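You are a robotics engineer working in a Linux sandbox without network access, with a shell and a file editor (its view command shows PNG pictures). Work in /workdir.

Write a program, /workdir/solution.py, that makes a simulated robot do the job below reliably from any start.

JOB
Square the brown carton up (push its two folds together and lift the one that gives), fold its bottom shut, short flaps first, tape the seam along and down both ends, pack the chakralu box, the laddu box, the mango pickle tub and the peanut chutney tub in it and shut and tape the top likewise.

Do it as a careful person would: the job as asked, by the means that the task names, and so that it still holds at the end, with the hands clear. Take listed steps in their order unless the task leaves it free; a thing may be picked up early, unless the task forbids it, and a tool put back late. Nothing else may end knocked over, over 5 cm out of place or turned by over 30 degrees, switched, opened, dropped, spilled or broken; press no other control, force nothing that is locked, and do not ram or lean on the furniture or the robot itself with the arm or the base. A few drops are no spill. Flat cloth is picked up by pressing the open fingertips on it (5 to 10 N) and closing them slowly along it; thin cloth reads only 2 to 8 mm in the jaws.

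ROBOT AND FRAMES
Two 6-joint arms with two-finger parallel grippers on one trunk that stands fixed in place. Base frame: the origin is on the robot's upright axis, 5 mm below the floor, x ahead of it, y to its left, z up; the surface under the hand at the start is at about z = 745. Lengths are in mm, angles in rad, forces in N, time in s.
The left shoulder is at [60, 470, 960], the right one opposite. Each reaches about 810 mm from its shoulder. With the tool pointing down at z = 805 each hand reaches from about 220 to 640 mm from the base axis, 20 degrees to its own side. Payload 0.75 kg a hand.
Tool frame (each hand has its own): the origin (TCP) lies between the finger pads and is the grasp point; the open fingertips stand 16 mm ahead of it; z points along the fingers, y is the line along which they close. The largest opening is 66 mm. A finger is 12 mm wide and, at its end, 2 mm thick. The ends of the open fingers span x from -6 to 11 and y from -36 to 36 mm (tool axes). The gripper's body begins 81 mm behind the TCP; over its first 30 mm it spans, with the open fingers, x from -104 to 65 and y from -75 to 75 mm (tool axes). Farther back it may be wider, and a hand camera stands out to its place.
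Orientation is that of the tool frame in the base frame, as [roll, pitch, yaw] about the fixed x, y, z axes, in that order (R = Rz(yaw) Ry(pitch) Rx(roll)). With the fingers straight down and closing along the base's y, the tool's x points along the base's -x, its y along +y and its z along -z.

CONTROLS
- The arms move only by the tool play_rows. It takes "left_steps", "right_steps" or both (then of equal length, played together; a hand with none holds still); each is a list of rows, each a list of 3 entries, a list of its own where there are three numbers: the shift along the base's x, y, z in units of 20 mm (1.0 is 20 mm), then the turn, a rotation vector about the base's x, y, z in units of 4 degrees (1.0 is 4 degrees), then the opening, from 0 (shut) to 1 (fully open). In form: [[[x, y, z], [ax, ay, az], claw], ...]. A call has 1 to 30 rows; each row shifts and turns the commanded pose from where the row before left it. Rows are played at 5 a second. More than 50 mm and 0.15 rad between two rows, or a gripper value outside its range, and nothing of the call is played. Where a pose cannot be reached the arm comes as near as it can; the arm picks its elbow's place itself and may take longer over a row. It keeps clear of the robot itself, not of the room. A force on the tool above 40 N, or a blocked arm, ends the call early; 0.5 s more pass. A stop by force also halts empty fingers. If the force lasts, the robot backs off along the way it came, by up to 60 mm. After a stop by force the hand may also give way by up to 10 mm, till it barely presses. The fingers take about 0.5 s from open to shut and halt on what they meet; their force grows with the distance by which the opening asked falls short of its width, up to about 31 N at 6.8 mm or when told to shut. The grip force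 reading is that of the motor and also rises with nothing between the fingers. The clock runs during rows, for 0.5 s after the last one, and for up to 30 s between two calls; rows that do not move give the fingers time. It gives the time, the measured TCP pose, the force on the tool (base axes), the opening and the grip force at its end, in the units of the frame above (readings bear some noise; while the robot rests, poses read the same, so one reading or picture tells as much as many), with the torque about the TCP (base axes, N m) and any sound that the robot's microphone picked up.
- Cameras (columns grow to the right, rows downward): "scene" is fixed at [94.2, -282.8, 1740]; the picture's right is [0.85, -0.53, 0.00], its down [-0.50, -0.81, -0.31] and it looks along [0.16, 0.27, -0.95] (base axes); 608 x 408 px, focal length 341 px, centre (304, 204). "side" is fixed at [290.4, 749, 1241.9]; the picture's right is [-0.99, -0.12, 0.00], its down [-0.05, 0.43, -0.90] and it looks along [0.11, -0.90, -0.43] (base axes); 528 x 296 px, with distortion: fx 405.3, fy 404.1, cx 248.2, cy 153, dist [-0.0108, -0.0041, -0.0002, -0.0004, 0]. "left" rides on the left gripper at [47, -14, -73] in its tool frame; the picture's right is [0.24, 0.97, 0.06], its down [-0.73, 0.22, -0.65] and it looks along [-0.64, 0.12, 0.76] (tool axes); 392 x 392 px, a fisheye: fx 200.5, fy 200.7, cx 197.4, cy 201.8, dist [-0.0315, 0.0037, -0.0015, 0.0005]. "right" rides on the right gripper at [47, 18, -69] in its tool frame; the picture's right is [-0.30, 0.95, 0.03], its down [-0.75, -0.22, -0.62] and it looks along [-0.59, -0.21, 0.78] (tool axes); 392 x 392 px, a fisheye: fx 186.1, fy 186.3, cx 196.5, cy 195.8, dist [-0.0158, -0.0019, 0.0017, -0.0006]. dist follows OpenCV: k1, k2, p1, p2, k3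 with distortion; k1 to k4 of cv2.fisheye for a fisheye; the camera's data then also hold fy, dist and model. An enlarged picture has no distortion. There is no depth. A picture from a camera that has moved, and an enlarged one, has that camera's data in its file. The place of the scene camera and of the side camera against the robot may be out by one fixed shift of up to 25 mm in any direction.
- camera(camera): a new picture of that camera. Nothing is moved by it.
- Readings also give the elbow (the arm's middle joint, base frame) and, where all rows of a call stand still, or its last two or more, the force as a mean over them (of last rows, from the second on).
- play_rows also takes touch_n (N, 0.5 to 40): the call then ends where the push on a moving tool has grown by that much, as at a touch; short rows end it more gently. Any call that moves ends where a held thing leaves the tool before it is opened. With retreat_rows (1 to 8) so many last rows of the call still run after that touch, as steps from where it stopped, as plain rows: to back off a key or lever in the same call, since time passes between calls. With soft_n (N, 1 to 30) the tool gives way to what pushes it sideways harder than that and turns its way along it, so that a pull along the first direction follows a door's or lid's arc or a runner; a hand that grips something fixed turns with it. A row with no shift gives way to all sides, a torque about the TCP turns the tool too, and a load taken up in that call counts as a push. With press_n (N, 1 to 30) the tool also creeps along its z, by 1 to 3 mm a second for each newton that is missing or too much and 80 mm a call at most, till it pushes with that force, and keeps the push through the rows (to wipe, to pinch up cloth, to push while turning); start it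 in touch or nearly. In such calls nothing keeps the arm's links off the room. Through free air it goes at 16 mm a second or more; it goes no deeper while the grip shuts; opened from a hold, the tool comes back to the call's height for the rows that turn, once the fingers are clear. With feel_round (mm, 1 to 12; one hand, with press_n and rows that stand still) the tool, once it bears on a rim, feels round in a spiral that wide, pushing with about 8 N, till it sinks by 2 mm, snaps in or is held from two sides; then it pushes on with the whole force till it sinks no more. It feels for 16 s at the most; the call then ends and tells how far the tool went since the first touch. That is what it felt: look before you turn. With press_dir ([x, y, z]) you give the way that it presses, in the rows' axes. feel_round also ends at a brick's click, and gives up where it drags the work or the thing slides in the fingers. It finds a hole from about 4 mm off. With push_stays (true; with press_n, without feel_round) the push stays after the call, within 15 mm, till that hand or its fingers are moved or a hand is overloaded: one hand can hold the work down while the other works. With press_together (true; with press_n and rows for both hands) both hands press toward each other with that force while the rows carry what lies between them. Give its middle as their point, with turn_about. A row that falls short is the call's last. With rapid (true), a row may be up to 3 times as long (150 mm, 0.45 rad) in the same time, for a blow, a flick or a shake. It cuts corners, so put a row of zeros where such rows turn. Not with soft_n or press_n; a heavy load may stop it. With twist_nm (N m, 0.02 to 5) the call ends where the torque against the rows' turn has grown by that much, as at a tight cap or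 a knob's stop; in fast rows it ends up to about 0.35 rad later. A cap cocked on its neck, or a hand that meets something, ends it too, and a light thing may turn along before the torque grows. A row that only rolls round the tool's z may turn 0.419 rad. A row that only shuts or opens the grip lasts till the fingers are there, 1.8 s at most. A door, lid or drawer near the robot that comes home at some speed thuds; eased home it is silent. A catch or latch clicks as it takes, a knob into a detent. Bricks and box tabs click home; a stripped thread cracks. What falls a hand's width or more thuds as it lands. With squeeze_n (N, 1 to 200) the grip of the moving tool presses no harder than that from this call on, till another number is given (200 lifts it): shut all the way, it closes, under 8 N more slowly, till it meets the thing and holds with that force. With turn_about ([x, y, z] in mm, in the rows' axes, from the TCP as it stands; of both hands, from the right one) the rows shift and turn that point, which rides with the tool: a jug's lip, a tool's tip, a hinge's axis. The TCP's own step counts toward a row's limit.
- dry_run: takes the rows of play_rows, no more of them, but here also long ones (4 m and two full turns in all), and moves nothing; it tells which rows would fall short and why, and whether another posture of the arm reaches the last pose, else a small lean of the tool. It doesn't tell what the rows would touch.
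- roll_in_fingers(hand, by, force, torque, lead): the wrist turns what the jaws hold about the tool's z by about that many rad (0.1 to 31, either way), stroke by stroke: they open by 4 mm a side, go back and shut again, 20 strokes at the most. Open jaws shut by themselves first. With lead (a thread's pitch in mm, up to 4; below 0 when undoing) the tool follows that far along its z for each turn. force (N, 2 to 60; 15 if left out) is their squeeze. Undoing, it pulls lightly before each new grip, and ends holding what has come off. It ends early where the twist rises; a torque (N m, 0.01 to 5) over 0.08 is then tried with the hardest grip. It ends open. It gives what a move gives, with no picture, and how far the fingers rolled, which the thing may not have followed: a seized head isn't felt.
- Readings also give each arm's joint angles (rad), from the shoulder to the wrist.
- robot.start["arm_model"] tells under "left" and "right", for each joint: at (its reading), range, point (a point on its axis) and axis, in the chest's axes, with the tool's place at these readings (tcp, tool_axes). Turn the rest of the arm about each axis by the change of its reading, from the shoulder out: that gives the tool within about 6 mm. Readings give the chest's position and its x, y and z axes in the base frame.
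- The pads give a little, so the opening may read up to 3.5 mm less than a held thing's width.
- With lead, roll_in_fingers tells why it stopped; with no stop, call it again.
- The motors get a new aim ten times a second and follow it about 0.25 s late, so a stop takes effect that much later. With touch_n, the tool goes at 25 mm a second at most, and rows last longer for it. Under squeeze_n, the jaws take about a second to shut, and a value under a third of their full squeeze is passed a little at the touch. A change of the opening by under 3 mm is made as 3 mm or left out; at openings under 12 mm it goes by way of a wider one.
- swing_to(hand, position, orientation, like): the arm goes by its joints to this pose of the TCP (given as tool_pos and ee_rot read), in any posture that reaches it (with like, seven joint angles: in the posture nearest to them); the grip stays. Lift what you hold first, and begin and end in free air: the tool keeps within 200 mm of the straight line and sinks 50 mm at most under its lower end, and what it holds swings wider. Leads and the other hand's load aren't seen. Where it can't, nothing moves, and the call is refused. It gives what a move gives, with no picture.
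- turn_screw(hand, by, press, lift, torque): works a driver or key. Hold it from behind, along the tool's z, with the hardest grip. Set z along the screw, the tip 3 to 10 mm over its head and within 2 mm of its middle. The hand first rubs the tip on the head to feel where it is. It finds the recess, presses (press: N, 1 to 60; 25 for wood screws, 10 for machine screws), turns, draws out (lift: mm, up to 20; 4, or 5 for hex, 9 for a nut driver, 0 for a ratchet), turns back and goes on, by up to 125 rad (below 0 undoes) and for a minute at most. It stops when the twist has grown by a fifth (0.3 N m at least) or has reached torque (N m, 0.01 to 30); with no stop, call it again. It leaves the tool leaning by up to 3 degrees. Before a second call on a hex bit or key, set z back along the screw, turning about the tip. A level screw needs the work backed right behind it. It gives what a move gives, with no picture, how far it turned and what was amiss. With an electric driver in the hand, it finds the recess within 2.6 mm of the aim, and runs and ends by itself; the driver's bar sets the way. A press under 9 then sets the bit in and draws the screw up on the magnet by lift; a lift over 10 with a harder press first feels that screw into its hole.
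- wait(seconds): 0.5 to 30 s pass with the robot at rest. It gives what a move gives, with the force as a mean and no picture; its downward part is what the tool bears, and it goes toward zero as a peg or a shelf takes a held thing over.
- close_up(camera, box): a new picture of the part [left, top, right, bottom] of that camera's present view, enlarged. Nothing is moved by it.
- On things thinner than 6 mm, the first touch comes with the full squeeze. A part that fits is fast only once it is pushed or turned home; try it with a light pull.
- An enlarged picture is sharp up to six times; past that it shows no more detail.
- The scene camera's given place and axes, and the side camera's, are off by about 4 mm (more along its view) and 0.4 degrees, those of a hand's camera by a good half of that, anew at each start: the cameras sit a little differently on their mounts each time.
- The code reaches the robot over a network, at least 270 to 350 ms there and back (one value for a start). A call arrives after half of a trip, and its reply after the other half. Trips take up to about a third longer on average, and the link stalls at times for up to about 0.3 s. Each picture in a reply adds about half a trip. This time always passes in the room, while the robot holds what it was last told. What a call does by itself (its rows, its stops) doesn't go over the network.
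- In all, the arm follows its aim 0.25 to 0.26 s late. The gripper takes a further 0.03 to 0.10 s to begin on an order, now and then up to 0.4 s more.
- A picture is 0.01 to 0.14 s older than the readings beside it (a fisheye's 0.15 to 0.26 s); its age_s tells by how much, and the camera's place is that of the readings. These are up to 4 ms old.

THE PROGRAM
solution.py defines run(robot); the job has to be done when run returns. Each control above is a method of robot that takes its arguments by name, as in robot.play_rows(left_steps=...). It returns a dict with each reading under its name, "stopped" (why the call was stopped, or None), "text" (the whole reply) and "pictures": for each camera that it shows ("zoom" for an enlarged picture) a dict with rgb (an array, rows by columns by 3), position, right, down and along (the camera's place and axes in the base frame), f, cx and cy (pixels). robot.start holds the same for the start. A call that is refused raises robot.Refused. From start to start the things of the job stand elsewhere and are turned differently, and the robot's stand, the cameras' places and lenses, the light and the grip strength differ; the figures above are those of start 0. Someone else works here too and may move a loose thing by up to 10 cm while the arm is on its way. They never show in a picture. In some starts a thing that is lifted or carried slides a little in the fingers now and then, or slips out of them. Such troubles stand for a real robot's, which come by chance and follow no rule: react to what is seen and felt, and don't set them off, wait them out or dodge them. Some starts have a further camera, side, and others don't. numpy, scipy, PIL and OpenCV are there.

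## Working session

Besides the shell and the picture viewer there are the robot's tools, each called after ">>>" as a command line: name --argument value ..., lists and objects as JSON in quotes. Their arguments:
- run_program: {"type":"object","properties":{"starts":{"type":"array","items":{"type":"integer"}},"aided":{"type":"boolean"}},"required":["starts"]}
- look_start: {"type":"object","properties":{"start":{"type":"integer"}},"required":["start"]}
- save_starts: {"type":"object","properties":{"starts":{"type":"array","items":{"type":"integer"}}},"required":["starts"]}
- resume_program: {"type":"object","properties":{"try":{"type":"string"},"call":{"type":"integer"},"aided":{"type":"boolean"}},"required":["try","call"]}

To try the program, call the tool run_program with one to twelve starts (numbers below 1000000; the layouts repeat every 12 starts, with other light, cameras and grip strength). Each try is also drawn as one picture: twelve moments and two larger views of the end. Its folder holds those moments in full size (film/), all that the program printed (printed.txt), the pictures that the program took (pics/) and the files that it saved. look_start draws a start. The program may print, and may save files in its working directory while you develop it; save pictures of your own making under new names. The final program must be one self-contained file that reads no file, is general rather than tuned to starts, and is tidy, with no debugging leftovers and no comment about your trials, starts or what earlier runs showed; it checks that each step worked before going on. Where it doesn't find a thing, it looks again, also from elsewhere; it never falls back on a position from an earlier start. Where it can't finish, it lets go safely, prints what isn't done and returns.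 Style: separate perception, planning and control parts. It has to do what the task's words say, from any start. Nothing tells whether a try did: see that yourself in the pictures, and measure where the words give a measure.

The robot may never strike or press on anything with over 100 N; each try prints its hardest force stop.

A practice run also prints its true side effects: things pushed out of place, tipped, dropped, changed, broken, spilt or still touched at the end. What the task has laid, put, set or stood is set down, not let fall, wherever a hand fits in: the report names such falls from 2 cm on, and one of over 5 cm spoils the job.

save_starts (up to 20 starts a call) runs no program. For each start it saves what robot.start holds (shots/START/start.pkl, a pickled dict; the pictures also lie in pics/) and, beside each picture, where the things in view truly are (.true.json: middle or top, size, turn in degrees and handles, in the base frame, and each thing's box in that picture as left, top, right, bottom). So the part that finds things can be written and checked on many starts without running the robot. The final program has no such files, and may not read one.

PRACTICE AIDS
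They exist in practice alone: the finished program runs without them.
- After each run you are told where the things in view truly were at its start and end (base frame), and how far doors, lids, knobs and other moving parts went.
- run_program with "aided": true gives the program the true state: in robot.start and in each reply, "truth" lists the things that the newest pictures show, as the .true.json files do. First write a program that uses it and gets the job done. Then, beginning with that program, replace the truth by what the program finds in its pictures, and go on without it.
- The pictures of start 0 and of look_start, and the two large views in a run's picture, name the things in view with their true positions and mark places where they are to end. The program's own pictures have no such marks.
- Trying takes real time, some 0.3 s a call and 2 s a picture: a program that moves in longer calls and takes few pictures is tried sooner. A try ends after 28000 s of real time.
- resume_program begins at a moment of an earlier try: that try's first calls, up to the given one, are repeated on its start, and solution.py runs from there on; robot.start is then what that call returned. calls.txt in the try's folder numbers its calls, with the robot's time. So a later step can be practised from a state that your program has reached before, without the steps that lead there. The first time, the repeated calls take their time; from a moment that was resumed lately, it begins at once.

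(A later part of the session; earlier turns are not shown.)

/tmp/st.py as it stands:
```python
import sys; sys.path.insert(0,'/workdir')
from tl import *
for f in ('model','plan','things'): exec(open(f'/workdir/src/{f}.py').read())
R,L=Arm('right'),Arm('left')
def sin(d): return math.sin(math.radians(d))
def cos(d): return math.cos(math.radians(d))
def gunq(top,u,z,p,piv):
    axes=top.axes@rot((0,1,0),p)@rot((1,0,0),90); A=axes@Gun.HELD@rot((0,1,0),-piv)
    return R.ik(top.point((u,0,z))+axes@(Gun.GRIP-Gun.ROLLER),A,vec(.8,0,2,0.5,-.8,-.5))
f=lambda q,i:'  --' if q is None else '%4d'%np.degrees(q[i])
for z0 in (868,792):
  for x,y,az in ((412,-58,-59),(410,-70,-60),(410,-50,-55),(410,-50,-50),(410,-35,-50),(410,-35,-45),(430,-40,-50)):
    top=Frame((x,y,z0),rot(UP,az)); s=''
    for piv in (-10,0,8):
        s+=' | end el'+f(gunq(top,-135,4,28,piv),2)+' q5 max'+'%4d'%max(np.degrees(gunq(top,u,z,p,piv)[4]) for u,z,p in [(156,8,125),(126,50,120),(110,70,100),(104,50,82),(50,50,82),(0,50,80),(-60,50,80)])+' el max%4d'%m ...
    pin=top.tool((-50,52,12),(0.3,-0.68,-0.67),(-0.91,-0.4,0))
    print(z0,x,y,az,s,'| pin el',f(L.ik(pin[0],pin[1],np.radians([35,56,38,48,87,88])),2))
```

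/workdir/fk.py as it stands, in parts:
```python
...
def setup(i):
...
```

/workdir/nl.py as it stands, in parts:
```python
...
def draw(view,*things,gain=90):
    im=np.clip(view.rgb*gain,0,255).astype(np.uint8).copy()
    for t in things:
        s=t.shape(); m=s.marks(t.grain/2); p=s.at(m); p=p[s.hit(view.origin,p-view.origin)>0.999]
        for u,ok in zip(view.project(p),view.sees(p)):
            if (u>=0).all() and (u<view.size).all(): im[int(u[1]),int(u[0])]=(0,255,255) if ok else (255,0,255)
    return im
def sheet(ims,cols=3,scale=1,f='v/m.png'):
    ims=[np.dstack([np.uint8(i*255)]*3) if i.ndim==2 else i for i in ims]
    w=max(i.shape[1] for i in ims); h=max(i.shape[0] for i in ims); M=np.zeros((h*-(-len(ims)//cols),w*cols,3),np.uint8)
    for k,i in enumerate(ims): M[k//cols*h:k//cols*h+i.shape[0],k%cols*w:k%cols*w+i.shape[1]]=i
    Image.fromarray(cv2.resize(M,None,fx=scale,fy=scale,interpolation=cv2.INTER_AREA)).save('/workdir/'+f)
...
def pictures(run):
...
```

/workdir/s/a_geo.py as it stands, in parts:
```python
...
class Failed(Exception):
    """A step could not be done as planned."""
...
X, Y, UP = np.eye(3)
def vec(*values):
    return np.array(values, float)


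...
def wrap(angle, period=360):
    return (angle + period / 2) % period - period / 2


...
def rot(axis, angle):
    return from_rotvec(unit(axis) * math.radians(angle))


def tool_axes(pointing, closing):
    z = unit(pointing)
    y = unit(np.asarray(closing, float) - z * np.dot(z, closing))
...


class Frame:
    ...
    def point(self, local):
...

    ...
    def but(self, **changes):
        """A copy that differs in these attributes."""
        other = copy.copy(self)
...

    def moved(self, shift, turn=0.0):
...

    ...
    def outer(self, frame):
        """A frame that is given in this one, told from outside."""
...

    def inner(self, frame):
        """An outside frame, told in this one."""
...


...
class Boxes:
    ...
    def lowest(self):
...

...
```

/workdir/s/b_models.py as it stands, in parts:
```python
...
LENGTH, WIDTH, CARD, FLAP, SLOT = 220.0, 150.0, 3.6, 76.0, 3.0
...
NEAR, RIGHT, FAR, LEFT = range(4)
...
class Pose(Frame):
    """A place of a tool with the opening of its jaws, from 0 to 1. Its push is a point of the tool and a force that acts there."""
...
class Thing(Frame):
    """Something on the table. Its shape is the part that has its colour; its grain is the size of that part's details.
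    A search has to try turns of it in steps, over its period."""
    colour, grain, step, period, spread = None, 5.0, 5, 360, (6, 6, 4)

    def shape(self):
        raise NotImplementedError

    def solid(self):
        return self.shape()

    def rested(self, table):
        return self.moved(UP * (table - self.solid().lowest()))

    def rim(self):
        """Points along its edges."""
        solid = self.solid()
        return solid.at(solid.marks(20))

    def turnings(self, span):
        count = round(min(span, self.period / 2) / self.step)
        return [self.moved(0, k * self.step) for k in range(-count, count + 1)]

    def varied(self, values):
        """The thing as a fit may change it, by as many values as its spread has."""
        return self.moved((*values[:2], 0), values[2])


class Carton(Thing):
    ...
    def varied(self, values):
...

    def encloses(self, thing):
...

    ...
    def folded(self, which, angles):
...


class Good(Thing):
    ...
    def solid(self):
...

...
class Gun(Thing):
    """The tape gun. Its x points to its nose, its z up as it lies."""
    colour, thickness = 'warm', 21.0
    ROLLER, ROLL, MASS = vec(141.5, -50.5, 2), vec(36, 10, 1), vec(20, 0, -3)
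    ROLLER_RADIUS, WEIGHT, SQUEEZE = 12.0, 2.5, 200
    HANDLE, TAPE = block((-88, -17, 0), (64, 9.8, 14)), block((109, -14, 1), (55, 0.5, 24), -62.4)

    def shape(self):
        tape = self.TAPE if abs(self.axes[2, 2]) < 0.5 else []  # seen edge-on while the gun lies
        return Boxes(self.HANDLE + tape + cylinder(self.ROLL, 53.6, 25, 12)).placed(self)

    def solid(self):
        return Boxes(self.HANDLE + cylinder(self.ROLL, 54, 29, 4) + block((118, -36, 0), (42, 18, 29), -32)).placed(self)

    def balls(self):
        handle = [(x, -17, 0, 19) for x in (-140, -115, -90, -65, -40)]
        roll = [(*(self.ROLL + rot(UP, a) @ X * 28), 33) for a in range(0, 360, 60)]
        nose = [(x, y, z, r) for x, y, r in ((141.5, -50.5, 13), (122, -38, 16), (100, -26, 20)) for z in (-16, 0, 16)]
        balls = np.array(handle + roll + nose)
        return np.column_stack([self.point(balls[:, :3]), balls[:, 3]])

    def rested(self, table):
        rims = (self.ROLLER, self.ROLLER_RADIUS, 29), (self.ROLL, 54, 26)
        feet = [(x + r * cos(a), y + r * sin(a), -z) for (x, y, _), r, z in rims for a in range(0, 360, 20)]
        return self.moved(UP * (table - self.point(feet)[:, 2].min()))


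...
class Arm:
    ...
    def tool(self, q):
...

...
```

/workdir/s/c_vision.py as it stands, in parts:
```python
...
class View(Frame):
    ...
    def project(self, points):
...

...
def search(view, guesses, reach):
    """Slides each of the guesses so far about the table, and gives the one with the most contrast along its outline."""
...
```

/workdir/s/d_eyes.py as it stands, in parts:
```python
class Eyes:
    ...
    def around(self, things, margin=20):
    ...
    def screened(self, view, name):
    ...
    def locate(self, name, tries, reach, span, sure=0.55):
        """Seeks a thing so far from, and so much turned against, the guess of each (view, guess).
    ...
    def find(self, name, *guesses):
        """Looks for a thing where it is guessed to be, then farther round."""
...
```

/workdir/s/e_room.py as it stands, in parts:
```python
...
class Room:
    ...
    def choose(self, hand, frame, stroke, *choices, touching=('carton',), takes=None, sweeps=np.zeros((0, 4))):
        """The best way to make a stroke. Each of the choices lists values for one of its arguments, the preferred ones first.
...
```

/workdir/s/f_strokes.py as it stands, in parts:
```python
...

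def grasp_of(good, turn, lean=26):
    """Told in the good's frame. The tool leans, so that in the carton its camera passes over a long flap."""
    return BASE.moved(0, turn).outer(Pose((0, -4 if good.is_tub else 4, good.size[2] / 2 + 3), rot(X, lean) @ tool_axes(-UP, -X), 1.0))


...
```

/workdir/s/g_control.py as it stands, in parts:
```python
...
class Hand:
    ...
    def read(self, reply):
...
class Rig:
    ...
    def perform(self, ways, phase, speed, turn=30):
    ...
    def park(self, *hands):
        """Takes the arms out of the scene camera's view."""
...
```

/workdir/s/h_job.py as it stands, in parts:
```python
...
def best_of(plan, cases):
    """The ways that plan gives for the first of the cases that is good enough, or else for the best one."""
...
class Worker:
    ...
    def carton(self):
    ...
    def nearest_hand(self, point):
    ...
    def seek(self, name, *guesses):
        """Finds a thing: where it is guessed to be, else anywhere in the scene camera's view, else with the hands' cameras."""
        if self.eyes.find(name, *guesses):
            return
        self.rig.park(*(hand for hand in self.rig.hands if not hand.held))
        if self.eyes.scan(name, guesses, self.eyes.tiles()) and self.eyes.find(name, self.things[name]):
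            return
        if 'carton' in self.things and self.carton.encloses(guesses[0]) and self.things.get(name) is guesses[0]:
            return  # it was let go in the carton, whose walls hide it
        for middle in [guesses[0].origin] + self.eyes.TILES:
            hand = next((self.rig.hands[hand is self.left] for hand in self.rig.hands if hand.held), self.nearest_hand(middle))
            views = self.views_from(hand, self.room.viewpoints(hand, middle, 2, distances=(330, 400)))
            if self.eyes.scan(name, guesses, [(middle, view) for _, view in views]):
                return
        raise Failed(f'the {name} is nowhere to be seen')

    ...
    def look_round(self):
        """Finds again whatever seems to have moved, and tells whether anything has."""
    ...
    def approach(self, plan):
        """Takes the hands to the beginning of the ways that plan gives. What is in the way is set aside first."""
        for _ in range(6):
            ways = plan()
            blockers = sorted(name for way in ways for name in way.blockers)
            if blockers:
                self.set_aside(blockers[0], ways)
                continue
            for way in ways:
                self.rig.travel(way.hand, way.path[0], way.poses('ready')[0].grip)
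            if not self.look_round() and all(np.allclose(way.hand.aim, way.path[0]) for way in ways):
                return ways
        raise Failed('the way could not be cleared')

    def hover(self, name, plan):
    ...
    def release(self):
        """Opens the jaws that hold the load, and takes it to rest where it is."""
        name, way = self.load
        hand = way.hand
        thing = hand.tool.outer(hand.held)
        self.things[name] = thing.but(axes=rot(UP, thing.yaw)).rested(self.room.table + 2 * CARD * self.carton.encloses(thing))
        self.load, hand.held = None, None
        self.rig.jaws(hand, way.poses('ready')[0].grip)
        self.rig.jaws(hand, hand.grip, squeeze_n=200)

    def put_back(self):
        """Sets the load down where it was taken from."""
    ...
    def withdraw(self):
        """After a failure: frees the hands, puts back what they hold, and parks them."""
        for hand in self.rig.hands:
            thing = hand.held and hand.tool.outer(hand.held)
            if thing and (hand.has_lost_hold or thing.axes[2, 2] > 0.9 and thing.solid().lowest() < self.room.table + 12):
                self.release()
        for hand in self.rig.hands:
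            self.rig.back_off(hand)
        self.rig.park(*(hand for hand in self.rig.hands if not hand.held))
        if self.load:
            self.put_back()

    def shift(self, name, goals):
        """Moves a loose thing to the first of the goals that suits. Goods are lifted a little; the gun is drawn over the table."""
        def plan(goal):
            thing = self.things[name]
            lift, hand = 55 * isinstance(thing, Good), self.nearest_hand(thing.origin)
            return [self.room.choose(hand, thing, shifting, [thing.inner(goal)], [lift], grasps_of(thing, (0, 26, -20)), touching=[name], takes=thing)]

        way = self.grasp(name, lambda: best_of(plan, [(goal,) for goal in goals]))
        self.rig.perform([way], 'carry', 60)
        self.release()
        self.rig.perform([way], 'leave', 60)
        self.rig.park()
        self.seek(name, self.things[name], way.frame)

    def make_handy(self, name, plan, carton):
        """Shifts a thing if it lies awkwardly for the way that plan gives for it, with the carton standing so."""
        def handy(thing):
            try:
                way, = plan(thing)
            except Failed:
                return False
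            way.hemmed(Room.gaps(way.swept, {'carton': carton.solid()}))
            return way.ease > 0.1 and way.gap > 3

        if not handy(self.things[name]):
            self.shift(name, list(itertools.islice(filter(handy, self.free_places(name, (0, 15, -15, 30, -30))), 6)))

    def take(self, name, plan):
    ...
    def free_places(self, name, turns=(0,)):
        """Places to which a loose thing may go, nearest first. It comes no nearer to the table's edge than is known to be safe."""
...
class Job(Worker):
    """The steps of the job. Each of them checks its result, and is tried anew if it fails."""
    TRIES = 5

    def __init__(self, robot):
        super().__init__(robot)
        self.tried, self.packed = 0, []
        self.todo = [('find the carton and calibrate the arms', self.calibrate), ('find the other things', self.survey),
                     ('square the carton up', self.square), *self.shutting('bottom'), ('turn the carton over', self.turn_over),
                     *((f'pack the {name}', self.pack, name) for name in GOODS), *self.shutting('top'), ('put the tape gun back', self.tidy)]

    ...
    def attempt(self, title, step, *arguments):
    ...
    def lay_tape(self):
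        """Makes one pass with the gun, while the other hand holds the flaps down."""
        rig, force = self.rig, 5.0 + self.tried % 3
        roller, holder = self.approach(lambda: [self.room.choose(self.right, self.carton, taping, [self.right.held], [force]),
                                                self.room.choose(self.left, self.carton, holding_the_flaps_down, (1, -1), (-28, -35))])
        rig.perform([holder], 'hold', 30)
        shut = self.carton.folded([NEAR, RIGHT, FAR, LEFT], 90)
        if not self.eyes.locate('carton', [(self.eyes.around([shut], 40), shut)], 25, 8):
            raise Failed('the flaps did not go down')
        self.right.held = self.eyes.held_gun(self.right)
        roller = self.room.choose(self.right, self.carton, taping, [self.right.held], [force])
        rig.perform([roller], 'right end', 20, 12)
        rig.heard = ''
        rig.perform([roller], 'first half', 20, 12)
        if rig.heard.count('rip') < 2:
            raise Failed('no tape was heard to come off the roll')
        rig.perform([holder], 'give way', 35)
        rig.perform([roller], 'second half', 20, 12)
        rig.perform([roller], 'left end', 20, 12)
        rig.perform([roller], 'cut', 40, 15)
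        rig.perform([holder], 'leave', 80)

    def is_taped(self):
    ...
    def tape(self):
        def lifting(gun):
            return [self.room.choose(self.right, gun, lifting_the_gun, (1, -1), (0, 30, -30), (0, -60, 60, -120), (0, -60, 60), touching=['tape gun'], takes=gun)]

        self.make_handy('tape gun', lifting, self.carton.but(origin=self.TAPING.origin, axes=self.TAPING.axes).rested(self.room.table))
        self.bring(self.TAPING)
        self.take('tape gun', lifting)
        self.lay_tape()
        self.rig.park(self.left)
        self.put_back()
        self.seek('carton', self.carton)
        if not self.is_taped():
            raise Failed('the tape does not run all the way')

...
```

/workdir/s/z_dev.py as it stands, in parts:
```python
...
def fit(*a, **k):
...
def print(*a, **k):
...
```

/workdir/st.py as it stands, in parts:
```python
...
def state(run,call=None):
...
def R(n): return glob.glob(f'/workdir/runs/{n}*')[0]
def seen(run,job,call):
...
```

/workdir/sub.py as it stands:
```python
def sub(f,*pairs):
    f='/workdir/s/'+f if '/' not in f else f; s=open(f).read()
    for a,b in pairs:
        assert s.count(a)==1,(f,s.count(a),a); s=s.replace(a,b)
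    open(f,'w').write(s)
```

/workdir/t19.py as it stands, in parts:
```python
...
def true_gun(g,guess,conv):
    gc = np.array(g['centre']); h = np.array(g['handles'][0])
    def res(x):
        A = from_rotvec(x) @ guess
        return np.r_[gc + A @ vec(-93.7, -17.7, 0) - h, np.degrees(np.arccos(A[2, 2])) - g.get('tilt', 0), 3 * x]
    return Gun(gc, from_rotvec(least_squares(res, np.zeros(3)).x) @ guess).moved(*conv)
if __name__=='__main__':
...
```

```bash
cd /workdir; sed -i 's/moved(\*conv)/moved(*(conv or (0,0)))/' t19.py; python3 t19.py 088 | cut -c1-600
```

```text
088_start36 685: [5.5 0.8 0.7] [ 0.6 0.3 -0.1] | 690: [-0.7 0.1 0.7] [-0.6 8.2 0.3]
088_start37 401: [ 0.8 -2. -1.4] [-6.7 12.6 3.1] | 468: [ 1. -1.4 -2.2] [-6.4 14.1 5.4] | 473: [1.5 0.6 1.8] [-2.6 -7.6 1. ] | 474: [0.7 0.3 1.6] [-0.6 -8. -1.2] | 537: [-0.5 -2.3 -1.4] [-6.1 12.7 4.7] | 543: [ 0.5 -0.6 1.9] [ 0. -7.8 -1.8] | 618: [-0.6 -0.7 0.3] [ 2.1 -1.1 -7.7] | 627: [ 1.1 -2.7 0.6] [ 5.8 -8.9 2.5] | 630: [-2.5 1.5 -0.2] [ 0.5 16.8 -0.3] | 631: [ 0.4 1. -1.2] [-7.8 -4.6 -0.2] | 965: [-1.4 3. -2.8] [-7. -0.7 -0.9]
088_start38 733: [-1. -1.6 3. ] [11.3 -0.7 -0.1]
088_start39 367: [-2.2 -0.2 0.5] [-4.  7.4 4.9] | 373: [-0.4 0.4 0.4] [-1.7 -8.6 -0.5] | 427: [ 0.7 0.5 -0.5] [ 6. -7.2 -7. ] | 433: [-1.5 -0.7 0.1] [-1.4 8.3 5.1] | 439: [1.2 1.3 0.9] [-1. -8.4 -0.5] | 493: [ 0.7 0.2 -0.3] [ 1.1 -4. -7.2] | 502: [-1.7 -0.7 0.1] [ 8.7 2.6 -0. ] | 503: [-0.7 -1.1 -2.8] [-8.8 -1.3 0.2] | 540: [-0.8 0.7 -2.7] [-9.7 -2.4 0.2] | 551: [-0.2 -1. -0.3] [ 7.9 5.9 -2.9] | 628: [ 0.1 0.8 -0.2] [ 6.9 -8.3 -7.1] | 630: [-0.6 -0.4 0.6] [-5.4 8.2 2.2] | 634: [-2.  0.7 0.7] [-4.  9.1 4.4] | 640: [1.5 0.7 1.3] [ -0.9 -10.8 -1.4]
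088_start42 370: [-2.4 -3.1 0.7] [-4.1 9.5 3.8] | 376: [ 1.6 -1.6 0.5] [-3.3 -8.  0.9] | 440: [-3.4 -1.9 -0. ] [-6. 10.9 4.2] | 446: [ 1.6 -2.3 2.7] [ 9.4 -5.9 0.5] | 481: [5.3 0.4 1.4] [ 0.4 -0.4 -0.1] | 509: [-2. -2.2 -0.1] [-7.4 9.4 4.3] | 550: [ 5.  0.3 -0.6] [-0.9 -0.5 0.3] | 573: [ 1.6 0.9 -0.5] [ 6.8 -9.4 -5.6] | 579: [-1.4 -2.7 0.4] [-4.7 9.6 4.5] | 585: [ 0.8 -2.2 1.1] [ 7.3 -1.9 0.1] | 644: [ 0.9 0.8 -1. ] [ 6. -7.3 -4.9] | 650: [-3.2 -1.2 0.2] [-2.9 11.7 2.6] | 653: [2. 5.1 0.4] [1.9 0.1 0.1]
088_start43 325: [-0.5 -1.1 -0.3] [-1.4 -0.9 8. ] | 362: [ 0.3 -5.4 0.4] [2.1 0.1 1.3] | 370: [-0.7 -0.8 0.1] [-1.4 -2.5 7.3] | 382: [-0.9 0.8 -1. ] [ 3.1 -3.4 -8.2] | 388: [-1.6 -3.7 0.2] [-1.6 6.1 7.5] | 394: [ 1.5 -1.6 1. ] [-1.2 -7.1 -0.9] | 425: [ 5. -1.5 4.9] [-0.8 -0.6 1.4] | 457: [-0.9 -0.1 -6. ] [-1.2 1.8 -0. ] | 460: [ 0.7 -1.3 0.9] [ 0.1 -7.1 -0.2] | 489: [ 1.  0.1 19.7] [-3.1 -2.3 0.3] | 492: [ 7.2 -1.7 2.9] [2.4 1. 0.8] | 495: [-5.2 -4.4 -0.1] [ 1.5 -0.3 -0.2] | 509: [ 1.  6.3 -0.3] [ 0.1 0.1 -0.3]
088_start45 331: [-0.7 -6.  3.1] [-0.8 4.3 -0.1] | 332: [-0.4 -5. -4.7] [0.1 2.3 0.6] | 333: [-3. 14.4 -1.8] [-0.9 -0.2 0.1] | 334: [-8.6 -2.3 -7. ] [ 0.4 0.1 -1. ] | 355: [-1.4 -1.3 -0.5] [ 5.6 -5. -8.2] | 361: [0.4 0.4 0. ] [ 9.8 -9.2 1.3] | 363: [1.7 7.1 2.4] [-4.4 -1.5 3.9] | 364: [ 7.9 -7.1 4.7] [4.5 2.1 2.1] | 365: [-1.7 -7.8 -0.3] [-2.3 -0.5 0.4] | 366: [-1.  5.6 5.3] [ 2.6 5.7 -1.1] | 367: [ 0.8 7.3 -4.4] [-8.4 -3.3 -0.1] | 398: [-0. -6.6 3. ] [-0.3 3.5 0.3] | 399: [-0.9 -4.6 -5.1] [-0.1 0.1 0.3] | 400: [ 0.8 11.2 -1.8] [0. 0.2 0.2] | 401: [-4.2 -3. -7.1] [-1.2 -0. -0.7]
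088_start46 333: [8.7 9. 6.3] [-0.6 0.  0.1] | 334: [ 6.5 -6.8 0.1] [1.6 0.7 0. ] | 337: [ 5.4 -1.5 -0.6] [-0.7 -0.1 -0.2] | 347: [-1.  0.6 -2.1] [-7.7 -1.1 0.5] | 362: [ 6.8 1.4 -4.2] [-2.2 0.6 2.5] | 364: [-0.2 7.6 -2.7] [-0. -0.5 0.4] | 365: [-10.8  3.7  0.4] [-1.1 -0.2 0.3] | 366: [ -5.9 -11.9  1.2] [ 0.6 0.5 -0.1] | 700: [13.8 4.9 10.2] [-1. -0.6 0.7] | 701: [ 1. -8.2 -6.8] [ 2. 1. -1.] | 734: [-7.4 14.3 2.9] [ 0.3 0.1 -0.2] | 735: [-11.9 -12.6 -0.4] [-0.3 -0.1 0. ] | 771: [ 0.6 -5.9 0.2] [-0.  0.3 -0.2] | 792: [ 11.5 -12.8  2.8] [-0.3 0.2 -0.3] | 793: [1. 8.1 5.3] [-0.4 0.6 0.1] | 825: [
088_start47 330: [-1.3 -1.5 -2.6] [-6.7 15.5 1.1] | 345: [-0.8 3.2 2. ] [ 7. 33.7 2.9] | 346: [-0.8 -5.2 1. ] [-0.8 -1.2 0.6] | 347: [ 0.6 2.3 -0.1] [ 5. -16.3 -16.7] | 348: [-2.4 3.9 -6.9] [ -9.3 -34.3 13.4] | 385: [-1.6 7.2 -1. ] [0.2 0.1 0.2] | 386: [-5.6 -1.4 -0.9] [ 0.2 0.1 -0.5] | 387: [ 0.2 -2. -4.1] [-7.3 20. -0.6] | 404: [-2.5 -1.5 -6.2] [-0.6 28.2 -0.9] | 406: [-0.3 -4.5 -0.8] [-0.5 -2.3 9.1] | 407: [-2.5 1.6 -0.3] [ 13.1 -11.2 -22.9] | 408: [-6.3 6. -8.6] [-11.1 -36.1 14.6] | 447: [-1.9 6.7 -2.2] [-0.5 0.4 -0.2] | 471: [ 3.7 -2.4 5.4] [1. 0.3 0.1] | 473: [ 1.1 3.5 -1.7] [-1.5 -9.6 0
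```

```bash
cd /workdir; sed -n 1,110p s/a_geo.py; cat fk.py
```

```text
"""Squares up a carton, shuts and tapes its bottom, packs four goods in it, and shuts and tapes its top.

The parts, in order: geometry, models, perception, planning, control, and the job that ties them together.
Lengths are in mm and forces in N. Angles are in degrees, but for those of the joints.
"""
import collections
import copy
import itertools
import math

import cv2
import numpy as np
from scipy.optimize import least_squares
from scipy.spatial.transform import Rotation


class Failed(Exception):
    """A step could not be done as planned."""


# ====================================================================== geometry

X, Y, UP = np.eye(3)


def vec(*values):
    return np.array(values, float)


def unit(v):
    v = np.asarray(v, float)
    return v / np.maximum(np.linalg.norm(v, axis=-1, keepdims=True), 1e-12)


def sin(angle):
    return math.sin(math.radians(angle))


def cos(angle):
    return math.cos(math.radians(angle))


def wrap(angle, period=360):
    return (angle + period / 2) % period - period / 2


def from_rotvec(w):
    return cv2.Rodrigues(np.asarray(w, float))[0]


def rotvec(axes):
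    return Rotation.from_matrix(axes).as_rotvec()


def rot(axis, angle):
    return from_rotvec(unit(axis) * math.radians(angle))


def tool_axes(pointing, closing):
    z = unit(pointing)
    y = unit(np.asarray(closing, float) - z * np.dot(z, closing))
    return np.column_stack([np.cross(y, z), y, z])


class Frame:
    """A place with three axes."""

    def __init__(self, origin, axes):
        self.origin, self.axes = np.asarray(origin, float), np.asarray(axes, float)

    @property
    def yaw(self):
        return math.degrees(math.atan2(self.axes[1, 0], self.axes[0, 0]))

    def point(self, local):
        return self.origin + np.asarray(local, float) @ self.axes.T

    def local(self, point):
        return (point - self.origin) @ self.axes

    def but(self, **changes):
        """A copy that differs in these attributes."""
        other = copy.copy(self)
        other.__dict__.update(changes)
        return other

    def moved(self, shift, turn=0.0):
        return self.but(origin=self.origin + shift, axes=rot(UP, turn) @ self.axes)

    def near(self, other, distance, turn):
        return math.dist(self.origin[:2], other.origin[:2]) <= distance and abs(wrap(self.yaw - other.yaw)) <= turn

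    def towards(self, other, strides):
        """The frames after each of so many strides on the straight way to the other one, with that one's attributes."""
        shift, turn = (other.origin - self.origin) / strides, rotvec(other.axes @ self.axes.T) / strides
        return [other.but(origin=self.origin + shift * k, axes=from_rotvec(turn * k) @ self.axes) for k in range(1, strides + 1)]

    def strides(self, other, distance, turn):
        """How many strides of at most this distance and turn lead to the other frame."""
        angle = math.degrees(math.acos(np.clip((np.sum(self.axes * other.axes) - 1) / 2, -1, 1)))
        return max(1, math.ceil(max(math.dist(self.origin, other.origin) / distance, angle / turn) - 0.01))

    def outer(self, frame):
        """A frame that is given in this one, told from outside."""
        return frame.but(origin=self.point(frame.origin), axes=self.axes @ frame.axes)

    def inner(self, frame):
        """An outside frame, told in this one."""
        return frame.but(origin=self.local(frame.origin), axes=self.axes.T @ frame.axes)

# kinematic stand-in for the whole job: python3 fk.py [-v] LAYOUT...
from nl import *
V='-v' in sys.argv
_hem=Way.hemmed; SEEN=[]
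def hem(w,g):
    _hem(w,g); w.why=getattr(w,'why',{})|{k.split()[0]:round(float(x)) for k,x in g.items() if x<8}; SEEN.append(w); del SEEN[:-300]
Way.hemmed=hem
_ch=Room.choose
def ch(room,*a,**k):
    SEEN.clear()
    try: return _ch(room,*a,**k)
    except Failed as e: raise Failed(str(e)+str([(w.why,round(w.ease,2)) for w in sorted(SEEN,key=lambda w:-w.gap)[:1]]))
Room.choose=ch
_br=Hand.braced; Hand.braced=lambda h,p,n:_br(h,p,n) if h.held else p
class Fake:
    class Refused(Exception): pass
    def __init__(s,i):
        s.start=pickle.load(open(f'/workdir/shots/{i}/start.pkl','rb')); s.r={k:v for k,v in s.start.items() if k!='pictures'}|dict(stopped=None,text=''); s.n=0; s.t=0
    def bind(s,job): s.job=job; s.h={h.name:h for h in job.rig.hands}; s.told={n:h.told for n,h in s.h.items()}; s.w={}
    def put(s,h,near=None):
        H=s.h[h]; old=np.delete(s.r[h+'_joint angles'],2); q=H.nominal.posture(s.told[h],old if near is None else near)
        if q is None or H.arm.margin(q)<0: print('   OUT OF REACH',h,s.told[h].origin); return
        s.r[h+'_joint angles']=np.insert(q,2,0)
    def done(s,t):
        for h,H in s.h.items():
            if np.abs(np.delete(s.r[h+'_joint angles'],2)-H.aim).max()>0.2: print('   POSTURE',h)
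            T=H.nominal.tool(H.aim); s.r.update({h+'_tool_pos':T.origin,h+'_ee_rot':Rotation.from_matrix(T.axes).as_euler('xyz'),h+'_joint angles':np.insert(H.aim,2,0)})
        s.n+=1; s.t+=t+0.35; return dict(s.r,heard='rip '*5)
    def play_rows(s,**kw):
        for h in s.h:
            for d,w,g in kw.get(h+'_steps',[]):
                n=len(kw[h+'_steps']); assert n<=30 and np.linalg.norm(d)<=2.5 and np.linalg.norm(w)*4<=8.59
                s.told[h]=Frame(s.told[h].origin+np.array(d)*20,from_rotvec(np.radians(w)*4)@s.told[h].axes); s.put(h)
                if g>0: s.w[h]=0
                elif 'squeeze_n' in kw: s.w[h]=21 if kw['squeeze_n']>100 else 53
                s.r[h+'_gripper_width']=max(66*g,s.w.get(h,0))
        return s.done(n/5+0.5)
    def swing_to(s,hand,position,orientation,like):
        s.told[hand]=Frame(position,Rotation.from_euler('xyz',orientation).as_matrix()); s.put(hand,np.delete(like,2)); return s.done(2)
    def wait(s,seconds): return s.done(seconds)
def world(i):
    T=truths(i); c=flat_truth(T); table=c.solid().lowest(); W={'carton':c}
    ex=json.load(open('/workdir/extra.json')).get(str(i),{}); T=ex|T
    for n,g in {'tape gun':Gun(BASE.origin,BASE.axes),**GOODS}.items():
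        t=T[n.replace('tape','red tape')]; W[n]=g.moved(t['centre'],t['yaw']).rested(table)
    t=T['carton leaflet']; l=Leaflet(t['centre'],rot(UP,t['yaw'])); W['leaflet']=l.moved(-l.axes[:,1]*81).rested(table)
    return W,table
def setup(i):
    r=Fake(i); job=Job(r); r.bind(job); W,table=world(i); E=job.eyes
    def find(name,*g):
        if name=='carton' and job.todo[0][0].startswith('find'): g=[W[name]]
        job.things[name]=g[0]; return True
    def locate(name,tries,reach,span,**k): job.things[name]=W[name] if reach>200 else tries[0][1]; return True
    E.find=find; E.locate=locate; E.overhead=E.around=E.from_hand=lambda *a:None; E.moved_things=lambda:[]; E.flap_angles=lambda *f:[80]*len(f); E.taped=lambda *a:True; E.held_gun=lambda h:h.held
    import nl; nl.calibrate=lambda c,s,shots:((c,np.zeros(6),list(shots)),np.ones((1,2)))
    job.rig.feel=lambda steps:job.rig.trace({h:[h.goal.moved(4.5*s)] for h,s in steps.items()},20)
    job.TRIES=1
    return r,job
def short(n): return n.split()[0]
if __name__=='__main__':
  for i in [int(a) for a in sys.argv[1:] if a.isdigit()]:
    r,job=setup(i); t0=time.time(); print('== layout',i); ap=job.approach; sa=job.shift; bad=[]
    def approach(plan):
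        t=time.time(); ways=ap(plan); m=min(w.merit for w in ways)
        if V or m<9 or time.time()-t>15: print('  ',job.todo[0][0],list(ways[0].phases)[1:3],*['%s %s ease %.2f'%(w.hand.name[0],w.why or '',w.ease) for w in ways],job.carton.origin[:2].round(),round(job.carton.yaw),job.carton.roll,'%.0fs'%(time.time()-t))
        return ways
    def shift(n,g):
        a=job.things[n]; sa(n,g); print('   shifted',n,a.origin[:2].round(),job.things[n].origin[:2].round(),round(job.things[n].yaw-a.yaw),'for',job.todo[0][0])
    job.approach=approach; job.shift=shift
    while job.todo and job.attempt(*job.todo[0]): job.todo.pop(0)
    print('FAILED' if job.todo else '','   calls',r.n,'robot time %.0f'%r.t,'cpu %.0f'%(time.time()-t0))
```

```bash
cd /workdir; cp -r s old/s_091; python3 - <<'P'
from sub import sub
sub('b_models.py',
('''    colour, grain, step, period, spread = None, 5.0, 5, 360, (6, 6, 4)
''','''    colour, grain, step, period, spread = None, 5.0, 5, 360, (6, 6, 4)
    RESTS = [np.eye(3)]
'''),
('''    def rim(self):
''','''    def restings(self, table):
        """The ways in which it may come to rest where it is, the likeliest first."""
        rests = sorted(self.RESTS, key=lambda rest: -rest[2] @ self.axes[2])
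        return [self.but(axes=rot(UP, self.yaw) @ rest).rested(table) for rest in rests]

    @property
    def lies_flat(self):
        return self.axes[2, 2] > 0.9

    def rim(self):
'''),
('''    """The tape gun. Its x points to its nose, its z up as it lies."""
    colour, thickness = 'warm', 21.0
''','''    """The tape gun. Its x points to its nose, its z up as it lies. After a slip it may rest on its back, its roller or its face."""
    colour = 'warm'
    RESTS = [np.eye(3), rot(Y, -21.5) @ rot(X, -90), rot(Y, -7) @ rot(X, 90), rot(X, 180)]
'''),
('''    def shape(self):
        tape =''','''    @property
    def thickness(self):
        return np.abs(self.axes[1]) @ (0, 21, 30)

    def shape(self):
        tape ='''),
('''        rims = (self.ROLLER, self.ROLLER_RADIUS, 29), (self.ROLL, 54, 26)
        feet = [(x + r * cos(a), y + r * sin(a), -z) for (x, y, _), r, z in rims for a in range(0, 360, 20)]
''','''        rims = (self.ROLLER, self.ROLLER_RADIUS, 29), (self.ROLL, 54, 26), ((-143, -17, 0), 10, 14)
        feet = [(x + r * cos(a), y + r * sin(a), side * z) for (x, y, _), r, z in rims for a in range(0, 360, 20) for side in (-1, 1)]
'''))
sub('f_strokes.py',
('''def grasp_of(good''','''def laying_the_gun_down(gun, table, roll, pitch, sign):
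    """Told in the frame of the gun, which is rolled over the table till it is past its balance."""
    ahead, across, _ = rot(UP, gun.yaw).T
    grasp, up = gun.inner(Pose(gun.point((-85, -17, 0)), tool_axes(-UP, sign * across), 0.8)), gun.axes[2]
    stages = (gun.but(axes=rot(across, pitch * t) @ rot(ahead, roll * t) @ gun.axes).moved(-0.8 * roll * t * across) for t in np.linspace(0, 1, 7))
    rolled = [gun.inner(stage.rested(table)).outer(grasp).but(grip=0.0) for stage in stages]
    return {'ready': [grasp.moved(up * 80)], 'over': [grasp.moved(up * 50)], 'reach': [grasp], 'lift': rolled, 'carry': rolled[-1:],
            'leave': [rolled[-1].moved(-60 * rolled[-1].axes[:, 2]).but(grip=grasp.grip)]}


def grasp_of(good'''))
sub('h_job.py',
('''        if self.eyes.find(name, *guesses):
            return
''','''        if isinstance(guesses[0], Gun):
            guesses = [resting for guess in guesses for resting in guess.restings(self.room.table)]
        if self.eyes.find(name, *guesses):
            return
'''),
('''thing.but(axes=rot(UP, thing.yaw)).rested(self.room.table + 2 * CARD * self.carton.encloses(thing))''','''thing.restings(self.room.table + 2 * CARD * self.carton.encloses(thing))[0]'''),
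('''        for hand in self.rig.hands:
            thing = hand.held and hand.tool.outer(hand.held)
            if thing and (hand.has_lost_hold or thing.axes[2, 2] > 0.9 and thing.solid().lowest() < self.room.table + 12):
                self.release()
''','''        name = self.load and self.load[0]
        for hand in self.rig.hands:
            thing = hand.held and hand.tool.outer(hand.held)
            if thing and (hand.has_lost_hold or thing.lies_flat and thing.solid().lowest() < self.room.table + 12):
                self.release()
'''),
('''        if self.load:
            self.put_back()

''','''        if self.load:
            self.put_back()
        elif name:
            self.seek(name, self.things[name])

    def move(self, name, plan):
        """Grasps a loose thing, takes it along the way that plan gives, and sees where it has got to."""
        way = self.grasp(name, plan)
        self.rig.perform([way], 'carry', 60)
        self.release()
        self.rig.perform([way], 'leave', 60)
        self.rig.park()
        self.seek(name, self.things[name], way.frame)

    def lay_gun_flat(self):
        def plan():
            gun = self.things['tape gun']
            rolls = (72, -72) if gun.axes[2, 2] < -0.5 else [math.copysign(55, -gun.axes[2, 1])]
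            return [self.room.choose(self.nearest_hand(gun.origin), gun, laying_the_gun_down, [gun], [self.room.table], rolls, (10, 20, 0), (1, -1),
                                     touching=['tape gun'], takes=gun)]

        for _ in range(4):
            if self.things['tape gun'].lies_flat:
                return
            self.move('tape gun', plan)
        raise Failed('the tape gun could not be laid flat')

'''),
('''        way = self.grasp(name, lambda: best_of(plan, [(goal,) for goal in goals]))
        self.rig.perform([way], 'carry', 60)
        self.release()
        self.rig.perform([way], 'leave', 60)
        self.rig.park()
        self.seek(name, self.things[name], way.frame)
''','''        self.move(name, lambda: best_of(plan, [(goal,) for goal in goals]))
'''),
('''            self.shift(name, list(itertools.islice(filter(handy, self.free_places(name, (0, 15, -15, 30, -30))), 6)))
''','''            turns = vec(0, 15, -15, 30, -30) + isinstance(self.things[name], Gun) * (self.gun_home.yaw - self.things[name].yaw)
            self.shift(name, list(itertools.islice(filter(handy, self.free_places(name, turns)), 6)))
'''),
('''            self.look_round()

    def calibrate''','''            self.look_round()
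            self.lay_gun_flat()

    def calibrate'''),
('TRIES = 5','TRIES = 8'),
('''        shut = self.carton.folded([NEAR, RIGHT, FAR, LEFT], 90)
        if not self.eyes.locate('carton', [(self.eyes.around([shut], 40), shut)], 25, 8):
            raise Failed('the flaps did not go down')
''','''        loose, shut = self.carton, self.carton.folded([NEAR, RIGHT, FAR, LEFT], 90)
        if not self.eyes.locate('carton', [(self.eyes.around([shut], 40), shut)], 25, 8):
            raise Failed('the flaps did not go down')
        self.things['carton'] = self.carton.but(flaps=loose.flaps)
'''),
('''        rig.perform([holder], 'give way', 35)
''','''        self.things['carton'] = self.carton.but(flaps=shut.flaps)
        rig.perform([holder], 'give way', 35)
'''),
('''        self.make_handy('tape gun', lifting, self.carton.but''','''        if self.carton.flaps[0].min() == 90 and self.is_taped():
            return
        self.make_handy('tape gun', lifting, self.carton.but'''))
P
cat > t20.py <<'P'
from st import *
ims=[]
for run,n0 in (('088_start40',315),('088_start45',410)):
    run=R(run); job,_,_=state(run,n0); n=min(p[0] for p in pictures(run) if p[0]>=n0); v,T=seen(run,job,n); t=T['red tape gun']
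    v=job.eyes.screened(v,'tape gun'); print(t['centre'],t['yaw'])
    for g in Gun(t['centre'],rot(UP,t['yaw'])).moved((20,10,0),5).restings(job.room.table):
      for reach,span in ((40,12),(150,180)):
        t0=time.time(); s=search(v,g.turnings(span),reach); x,c=fit(lambda x:(s.varied(x),[v]),s.spread); r=s.varied(x); print(g.axes[2],reach,r.origin,round(r.yaw,1),c,'%.1fs'%(time.time()-t0))
      if g.axes[2,1]<-0.5: ims.append(draw(v,r))
sheet(ims,2,1.3)
P
python3 t20.py
```

```text
Traceback (most recent call last):
  File "/workdir/t20.py", line 4, in <module>
    run=R(run); job,_,_=state(run,n0); n=min(p[0] for p in pictures(run) if p[0]>=n0); v,T=seen(run,job,n); t=T['red tape gun']
                                                                                                              ~^^^^^^^^^^^^^^^^
KeyError: 'red tape gun'
```

View /workdir/v/m.png

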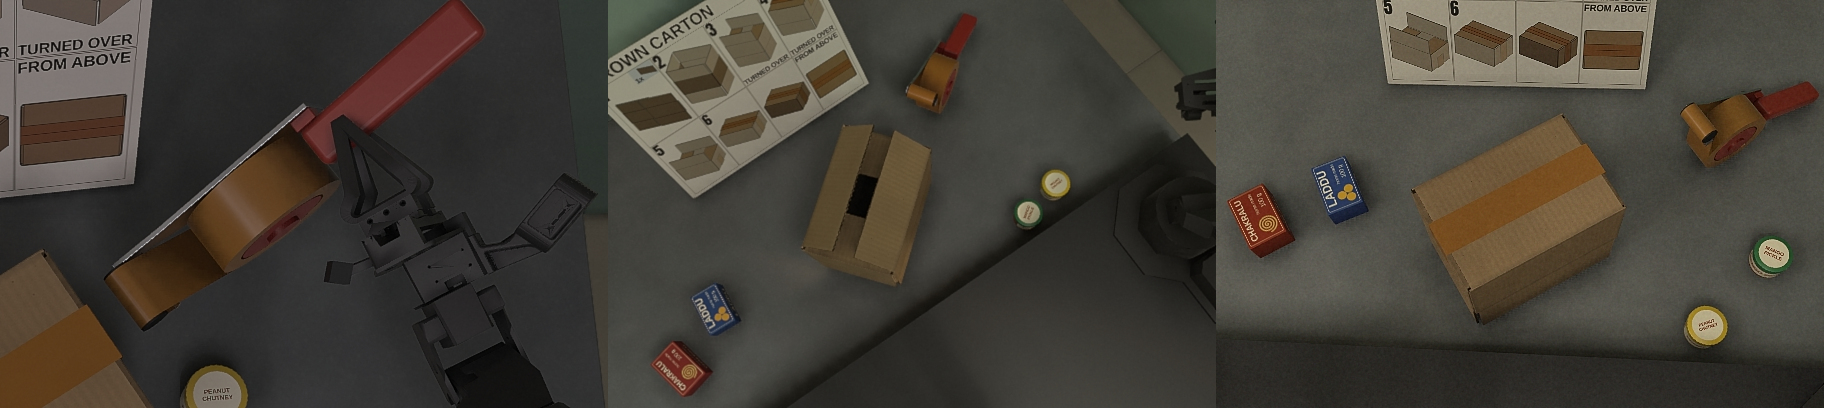

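```bash
cd /workdir; sed -n 50,62p nl.py; cat > t20.py <<'P'
from st import *
ims=[]
for run,n0,t in (('088_start40',315,dict(centre=(559,-321,788),yaw=124)),('088_start45',410,dict(centre=(561,-360,784),yaw=125))):
    run=R(run); job,_,_=state(run,n0); n=min(p[0] for p in pictures(run) if p[0]>=n0); v,T=seen(run,job,n)
    v=job.eyes.screened(v,'tape gun'); print(t['centre'],t['yaw'])
    for g in Gun(t['centre'],rot(UP,t['yaw'])).moved((20,10,0),5).restings(job.room.table):
      for reach,span in ((40,12),(150,180)):
        t0=time.time(); s=search(v,g.turnings(span),reach); x,c=fit(lambda x:(s.varied(x),[v]),s.spread); r=s.varied(x); print(g.axes[2],reach,r.origin,round(r.yaw,1),c,'%.1fs'%(time.time()-t0))
      if g.axes[2,1]<-0.5:
        im=draw(v,r); u=v.project(r.origin).astype(int); ims.append(im[max(0,u[1]-70):u[1]+70,u[0]-80:u[0]+90])
sheet(ims,2,3)
P
python3 t20.py
```

```text
        if 'left_tool_pos' in r: last=r
        if name in('camera','close_up'):
            p=dict(next(iter(r['pictures'].values())),file=fs[len(out)]); out.append((n,kw['camera'],p,last,{t['name'].replace('brown carton ',''):t for t in r.get('truth') or []}))
    return out
_G={}
def view_of(p,cam='scene'):
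    f=os.path.dirname(p['file'])+f'/000_{cam}.png'
    if not os.path.exists(f): f=f'/workdir/runs/073_start11/pics/000_{cam}.png'
    if f not in _G: _G[f]=View(pic(f)).grey(GRID)
    return View(dict(p,rgb=np.array(Image.open(p['file']).convert('RGB'))),_G[f])
def true_carton(T,up=UP):
    S=('front','right','back','left'); sk=[T[k]['now'] for k in('left wall','right wall') if k in T]+[180-T[k]['now'] for k in('back wall',) if k in T]
    k=[i for i,n in enumerate(PANELS) if n in T]
(559, -321, 788) 124
[0. 0. 1.] 40 [ 537.9 -306.4  768.1] 116.0 [[ 35 118]] 0.1s
[0. 0. 1.] 150 [ 560.7 -294.5  768.1] 106.0 [[ 54 111]] 0.6s
[0.1 1.  0. ] 40 [ 551.3 -318.1  784. ] 124.9 [[ 73 107]] 0.0s
[0.1 1.  0. ] 150 [ 517.8 -276.7  784. ] -50.3 [[ 79 148]] 0.6s
[ 0.4 -0.9  0. ] 40 [ 552.2 -316.8  788.6] 123.1 [[105 125]] 0.0s
[ 0.4 -0.9  0. ] 150 [ 552.2 -316.8  788.6] 123.1 [[105 125]] 0.5s
[ 0.  0. -1.] 40 [ 583.7 -337.7  768.1] 121.3 [[ 57 136]] 0.1s
[ 0.  0. -1.] 150 [ 583.7 -337.7  768.1] 121.3 [[ 57 136]] 0.5s
(561, -360, 784) 125
[0. 0. 1.] 40 [ 603.  -354.1  766.1] 114.9 [[ 34 170]] 0.1s
[0. 0. 1.] 150 [ 590.  -354.2  766.1] 104.1 [[ 44 142]] 0.5s
[0.1 1.  0. ] 40 [ 565.3 -352.4  782. ] 126.8 [[ 62 128]] 0.1s
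[0.1 1.  0. ] 150 [ 565.3 -352.4  782. ] 126.8 [[ 62 128]] 0.6s
[ 0.4 -0.9  0. ] 40 [ 570.  -356.4  786.6] 124.6 [[139 173]] 0.0s
[ 0.4 -0.9  0. ] 150 [ 570.  -356.4  786.6] 124.6 [[139 173]] 0.6s
[ 0.  0. -1.] 40 [ 592.6 -361.5  766.1] 124.2 [[ 56 155]] 0.0s
[ 0.  0. -1.] 150 [ 592.6 -361.5  766.1] 124.2 [[ 56 155]] 0.5s
```

```bash
cd /workdir; cat > fd.py <<'P'
# fd.py REST WHICH LAYOUT..: kinematic stand-in with the gun slipping at the start of pass WHICH (1 bottom, 3 top) and resting in attitude REST
from fk import *
rest,which=int(sys.argv[1]),int(sys.argv[2])
for i in map(int,sys.argv[3:]):
    r,job=setup(i); job.TRIES=2; t0=time.time(); print('== layout',i); n=[0]; hg=job.eyes.held_gun; mv=job.move
    def held(h):
        n[0]+=1
        if n[0]==(1 if which==1 else 2):
            r.w['right']=0; h.width=0; fi=job.eyes.find
            def find(name,*g):
                job.eyes.find=fi; a=g[0]; return fi(name,a.but(axes=rot(UP,a.yaw)@Gun.RESTS[rest]).rested(job.room.table))
            job.eyes.find=find; raise Failed('slip')
        return hg(h)
    job.eyes.held_gun=held
    def move(n,p):
        a=job.things[n]; t=time.time(); mv(n,p); b=job.things[n]
        if job.tried or 'gun' in job.todo[0][0]: print('   moved',n,a.origin[:2].round(),round(a.yaw),a.axes[2],'->',b.origin[:2].round(),round(b.yaw),'%.0fs'%(time.time()-t))
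    job.move=move
    while job.todo and job.attempt(*job.todo[0]):
        if job.todo.pop(0)[0]=='tape the bottom' and which==1: job.todo=[]
    print('FAILED' if job.todo else '','   cpu %.0f'%(time.time()-t0))
P
(python3 fd.py 1 1 0 1 2 3 4 5 > /tmp/a.txt 2>&1 & python3 fd.py 1 1 6 7 8 9 10 11 > /tmp/b.txt 2>&1; wait); cat /tmp/a.txt /tmp/b.txt | grep -v "slip\.$"
```

```text
== layout 0
Trying to tape the bottom: the right hand has no room or reach for laying the gun down[].
FAILED    cpu 8
== layout 1
Trying to tape the bottom: the right hand has no room or reach for laying the gun down[].
FAILED    cpu 5
== layout 2
Trying to tape the bottom: the right hand has no room or reach for laying the gun down[].
FAILED    cpu 3
== layout 3
Trying to tape the bottom: the right hand has no room or reach for laying the gun down[].
FAILED    cpu 4
== layout 4
Trying to tape the bottom: the right hand has no room or reach for laying the gun down[].
FAILED    cpu 49
== layout 5
Trying to tape the bottom: the right hand has no room or reach for laying the gun down[].
FAILED    cpu 19
== layout 6
Trying to tape the bottom: the right hand has no room or reach for laying the gun down[].
FAILED    cpu 4
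== layout 7
Trying to tape the bottom: the right hand has no room or reach for laying the gun down[].
FAILED    cpu 4
== layout 8
Trying to tape the bottom: the right hand has no room or reach for laying the gun down[].
FAILED    cpu 52
== layout 9
Trying to tape the bottom: the right hand has no room or reach for laying the gun down[].
FAILED    cpu 47
== layout 10
Trying to tape the bottom: the right hand has no room or reach for laying the gun down[].
FAILED    cpu 3
== layout 11
Trying to tape the bottom: the right hand has no room or reach for laying the gun down[].
FAILED    cpu 5
```

```bash
cd /workdir; python3 - <<'P'
import re
s=open('s/f_strokes.py').read()
a=s.index('def laying_the_gun_down'); b=s.index('def grasp_of(good')
s=s[:a]+'''def laying_the_gun_down(gun, table, roll, turn, pull, pitch, sign):
    """Told in the frame of the gun. It is drawn nearer, turned, and rolled over on the table till it is past its balance."""
    handle, level, up = vec(-85, -17, 0), rot(UP, gun.yaw), gun.axes[2]
    grasp, rolled = gun.inner(Pose(gun.point(handle), level @ tool_axes(-UP, sign * Y), 0.8)), []
    for t in np.linspace(0, 1, 13):
        axes = rot(UP, turn * t) @ level @ rot(Y, pitch * t ** 3) @ rot(X, roll * t ** 3) @ level.T @ gun.axes
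        stage = Gun(gun.point(handle) - pull * t * X - axes @ handle, axes).rested(table)
        rolled.append(gun.inner(stage).outer(grasp).but(grip=0.0))
    return {'ready': [grasp.moved(up * 80)], 'over': [grasp.moved(up * 50)], 'reach': [grasp], 'lift': rolled, 'carry': rolled[-1:],
            'leave': [rolled[-1].moved(-60 * rolled[-1].axes[:, 2]).but(grip=grasp.grip)]}


'''+s[b:]
open('s/f_strokes.py','w').write(s)
from sub import sub
sub('h_job.py',('''            return [self.room.choose(self.nearest_hand(gun.origin), gun, laying_the_gun_down, [gun], [self.room.table], rolls, (10, 20, 0), (1, -1),
                                     touching=['tape gun'], takes=gun)]
''','''            turns = wrap(self.gun_home.yaw - gun.yaw) * vec(1, 0.7, 0.35, 0, -0.4)
            return [self.room.choose(self.nearest_hand(gun.origin), gun, laying_the_gun_down, [gun], [self.room.table], rolls, turns,
                                     (0, 60, 120), (10, 20), (1, -1), touching=['tape gun'], takes=gun)]
'''))
P
(python3 fd.py 1 1 0 1 2 3 4 5 > /tmp/a.txt 2>&1 & python3 fd.py 1 1 6 7 8 9 10 11 > /tmp/b.txt 2>&1; wait); cat /tmp/a.txt /tmp/b.txt | grep -v "slip\.$"
```

```text
== layout 0
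   moved tape gun [ 590. -399.] 128 [ 0.4 -0.9  0. ] -> [ 582. -529.] -56 0s
    cpu 10
== layout 1
   moved tape gun [ 590. -399.] 128 [ 0.4 -0.9  0. ] -> [ 610. -466.] -9 0s
   moved tape gun [ 610. -466.] -9 [0. 0. 1.] -> [ 610. -466.] 23 0s
    cpu 11
== layout 2
Trying to tape the bottom: the right hand has no room or reach for laying the gun down[({'carton': -17}, np.float64(0.03))].
FAILED    cpu 3
== layout 3
Trying to tape the bottom: the right hand has no room or reach for laying the gun down[({'carton': -1, 'laddu': -31}, np.float64(-0.02))].
FAILED    cpu 4
== layout 4
   moved tape gun [ 590. -399.] 129 [ 0.4 -0.9  0. ] -> [ 591. -519.] -47 0s
    cpu 52
== layout 5
Trying to tape the bottom: the right hand has no room or reach for laying the gun down[({'carton': -6, 'mango': -31, 'peanut': -42}, np.float64(0.02))].
FAILED    cpu 19
== layout 6
Trying to tape the bottom: the right hand has no room or reach for laying the gun down[({'carton': 0, 'mango': 0}, np.float64(-0.02))].
FAILED    cpu 4
== layout 7
Trying to tape the bottom: the right hand has no room or reach for laying the gun down[({'carton': -4, 'peanut': 5}, np.float64(0.02))].
FAILED    cpu 4
== layout 8
   moved tape gun [ 590. -399.] 128 [ 0.4 -0.9  0. ] -> [ 588. -523.] -50 0s
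    cpu 55
== layout 9
   moved tape gun [ 590. -399.] 128 [ 0.4 -0.9  0. ] -> [ 575. -535.] -62 0s
    cpu 49
== layout 10
Trying to tape the bottom: the right hand has no room or reach for laying the gun down[({'carton': -1, 'mango': -14, 'peanut': -34}, np.float64(-0.02))].
FAILED    cpu 3
== layout 11
   moved tape gun [ 590. -399.] 128 [ 0.4 -0.9  0. ] -> [ 560. -455.] 163 0s
   moved tape gun [ 560. -455.] 163 [0. 0. 1.] -> [ 560. -455.] -18 0s
    cpu 11
```

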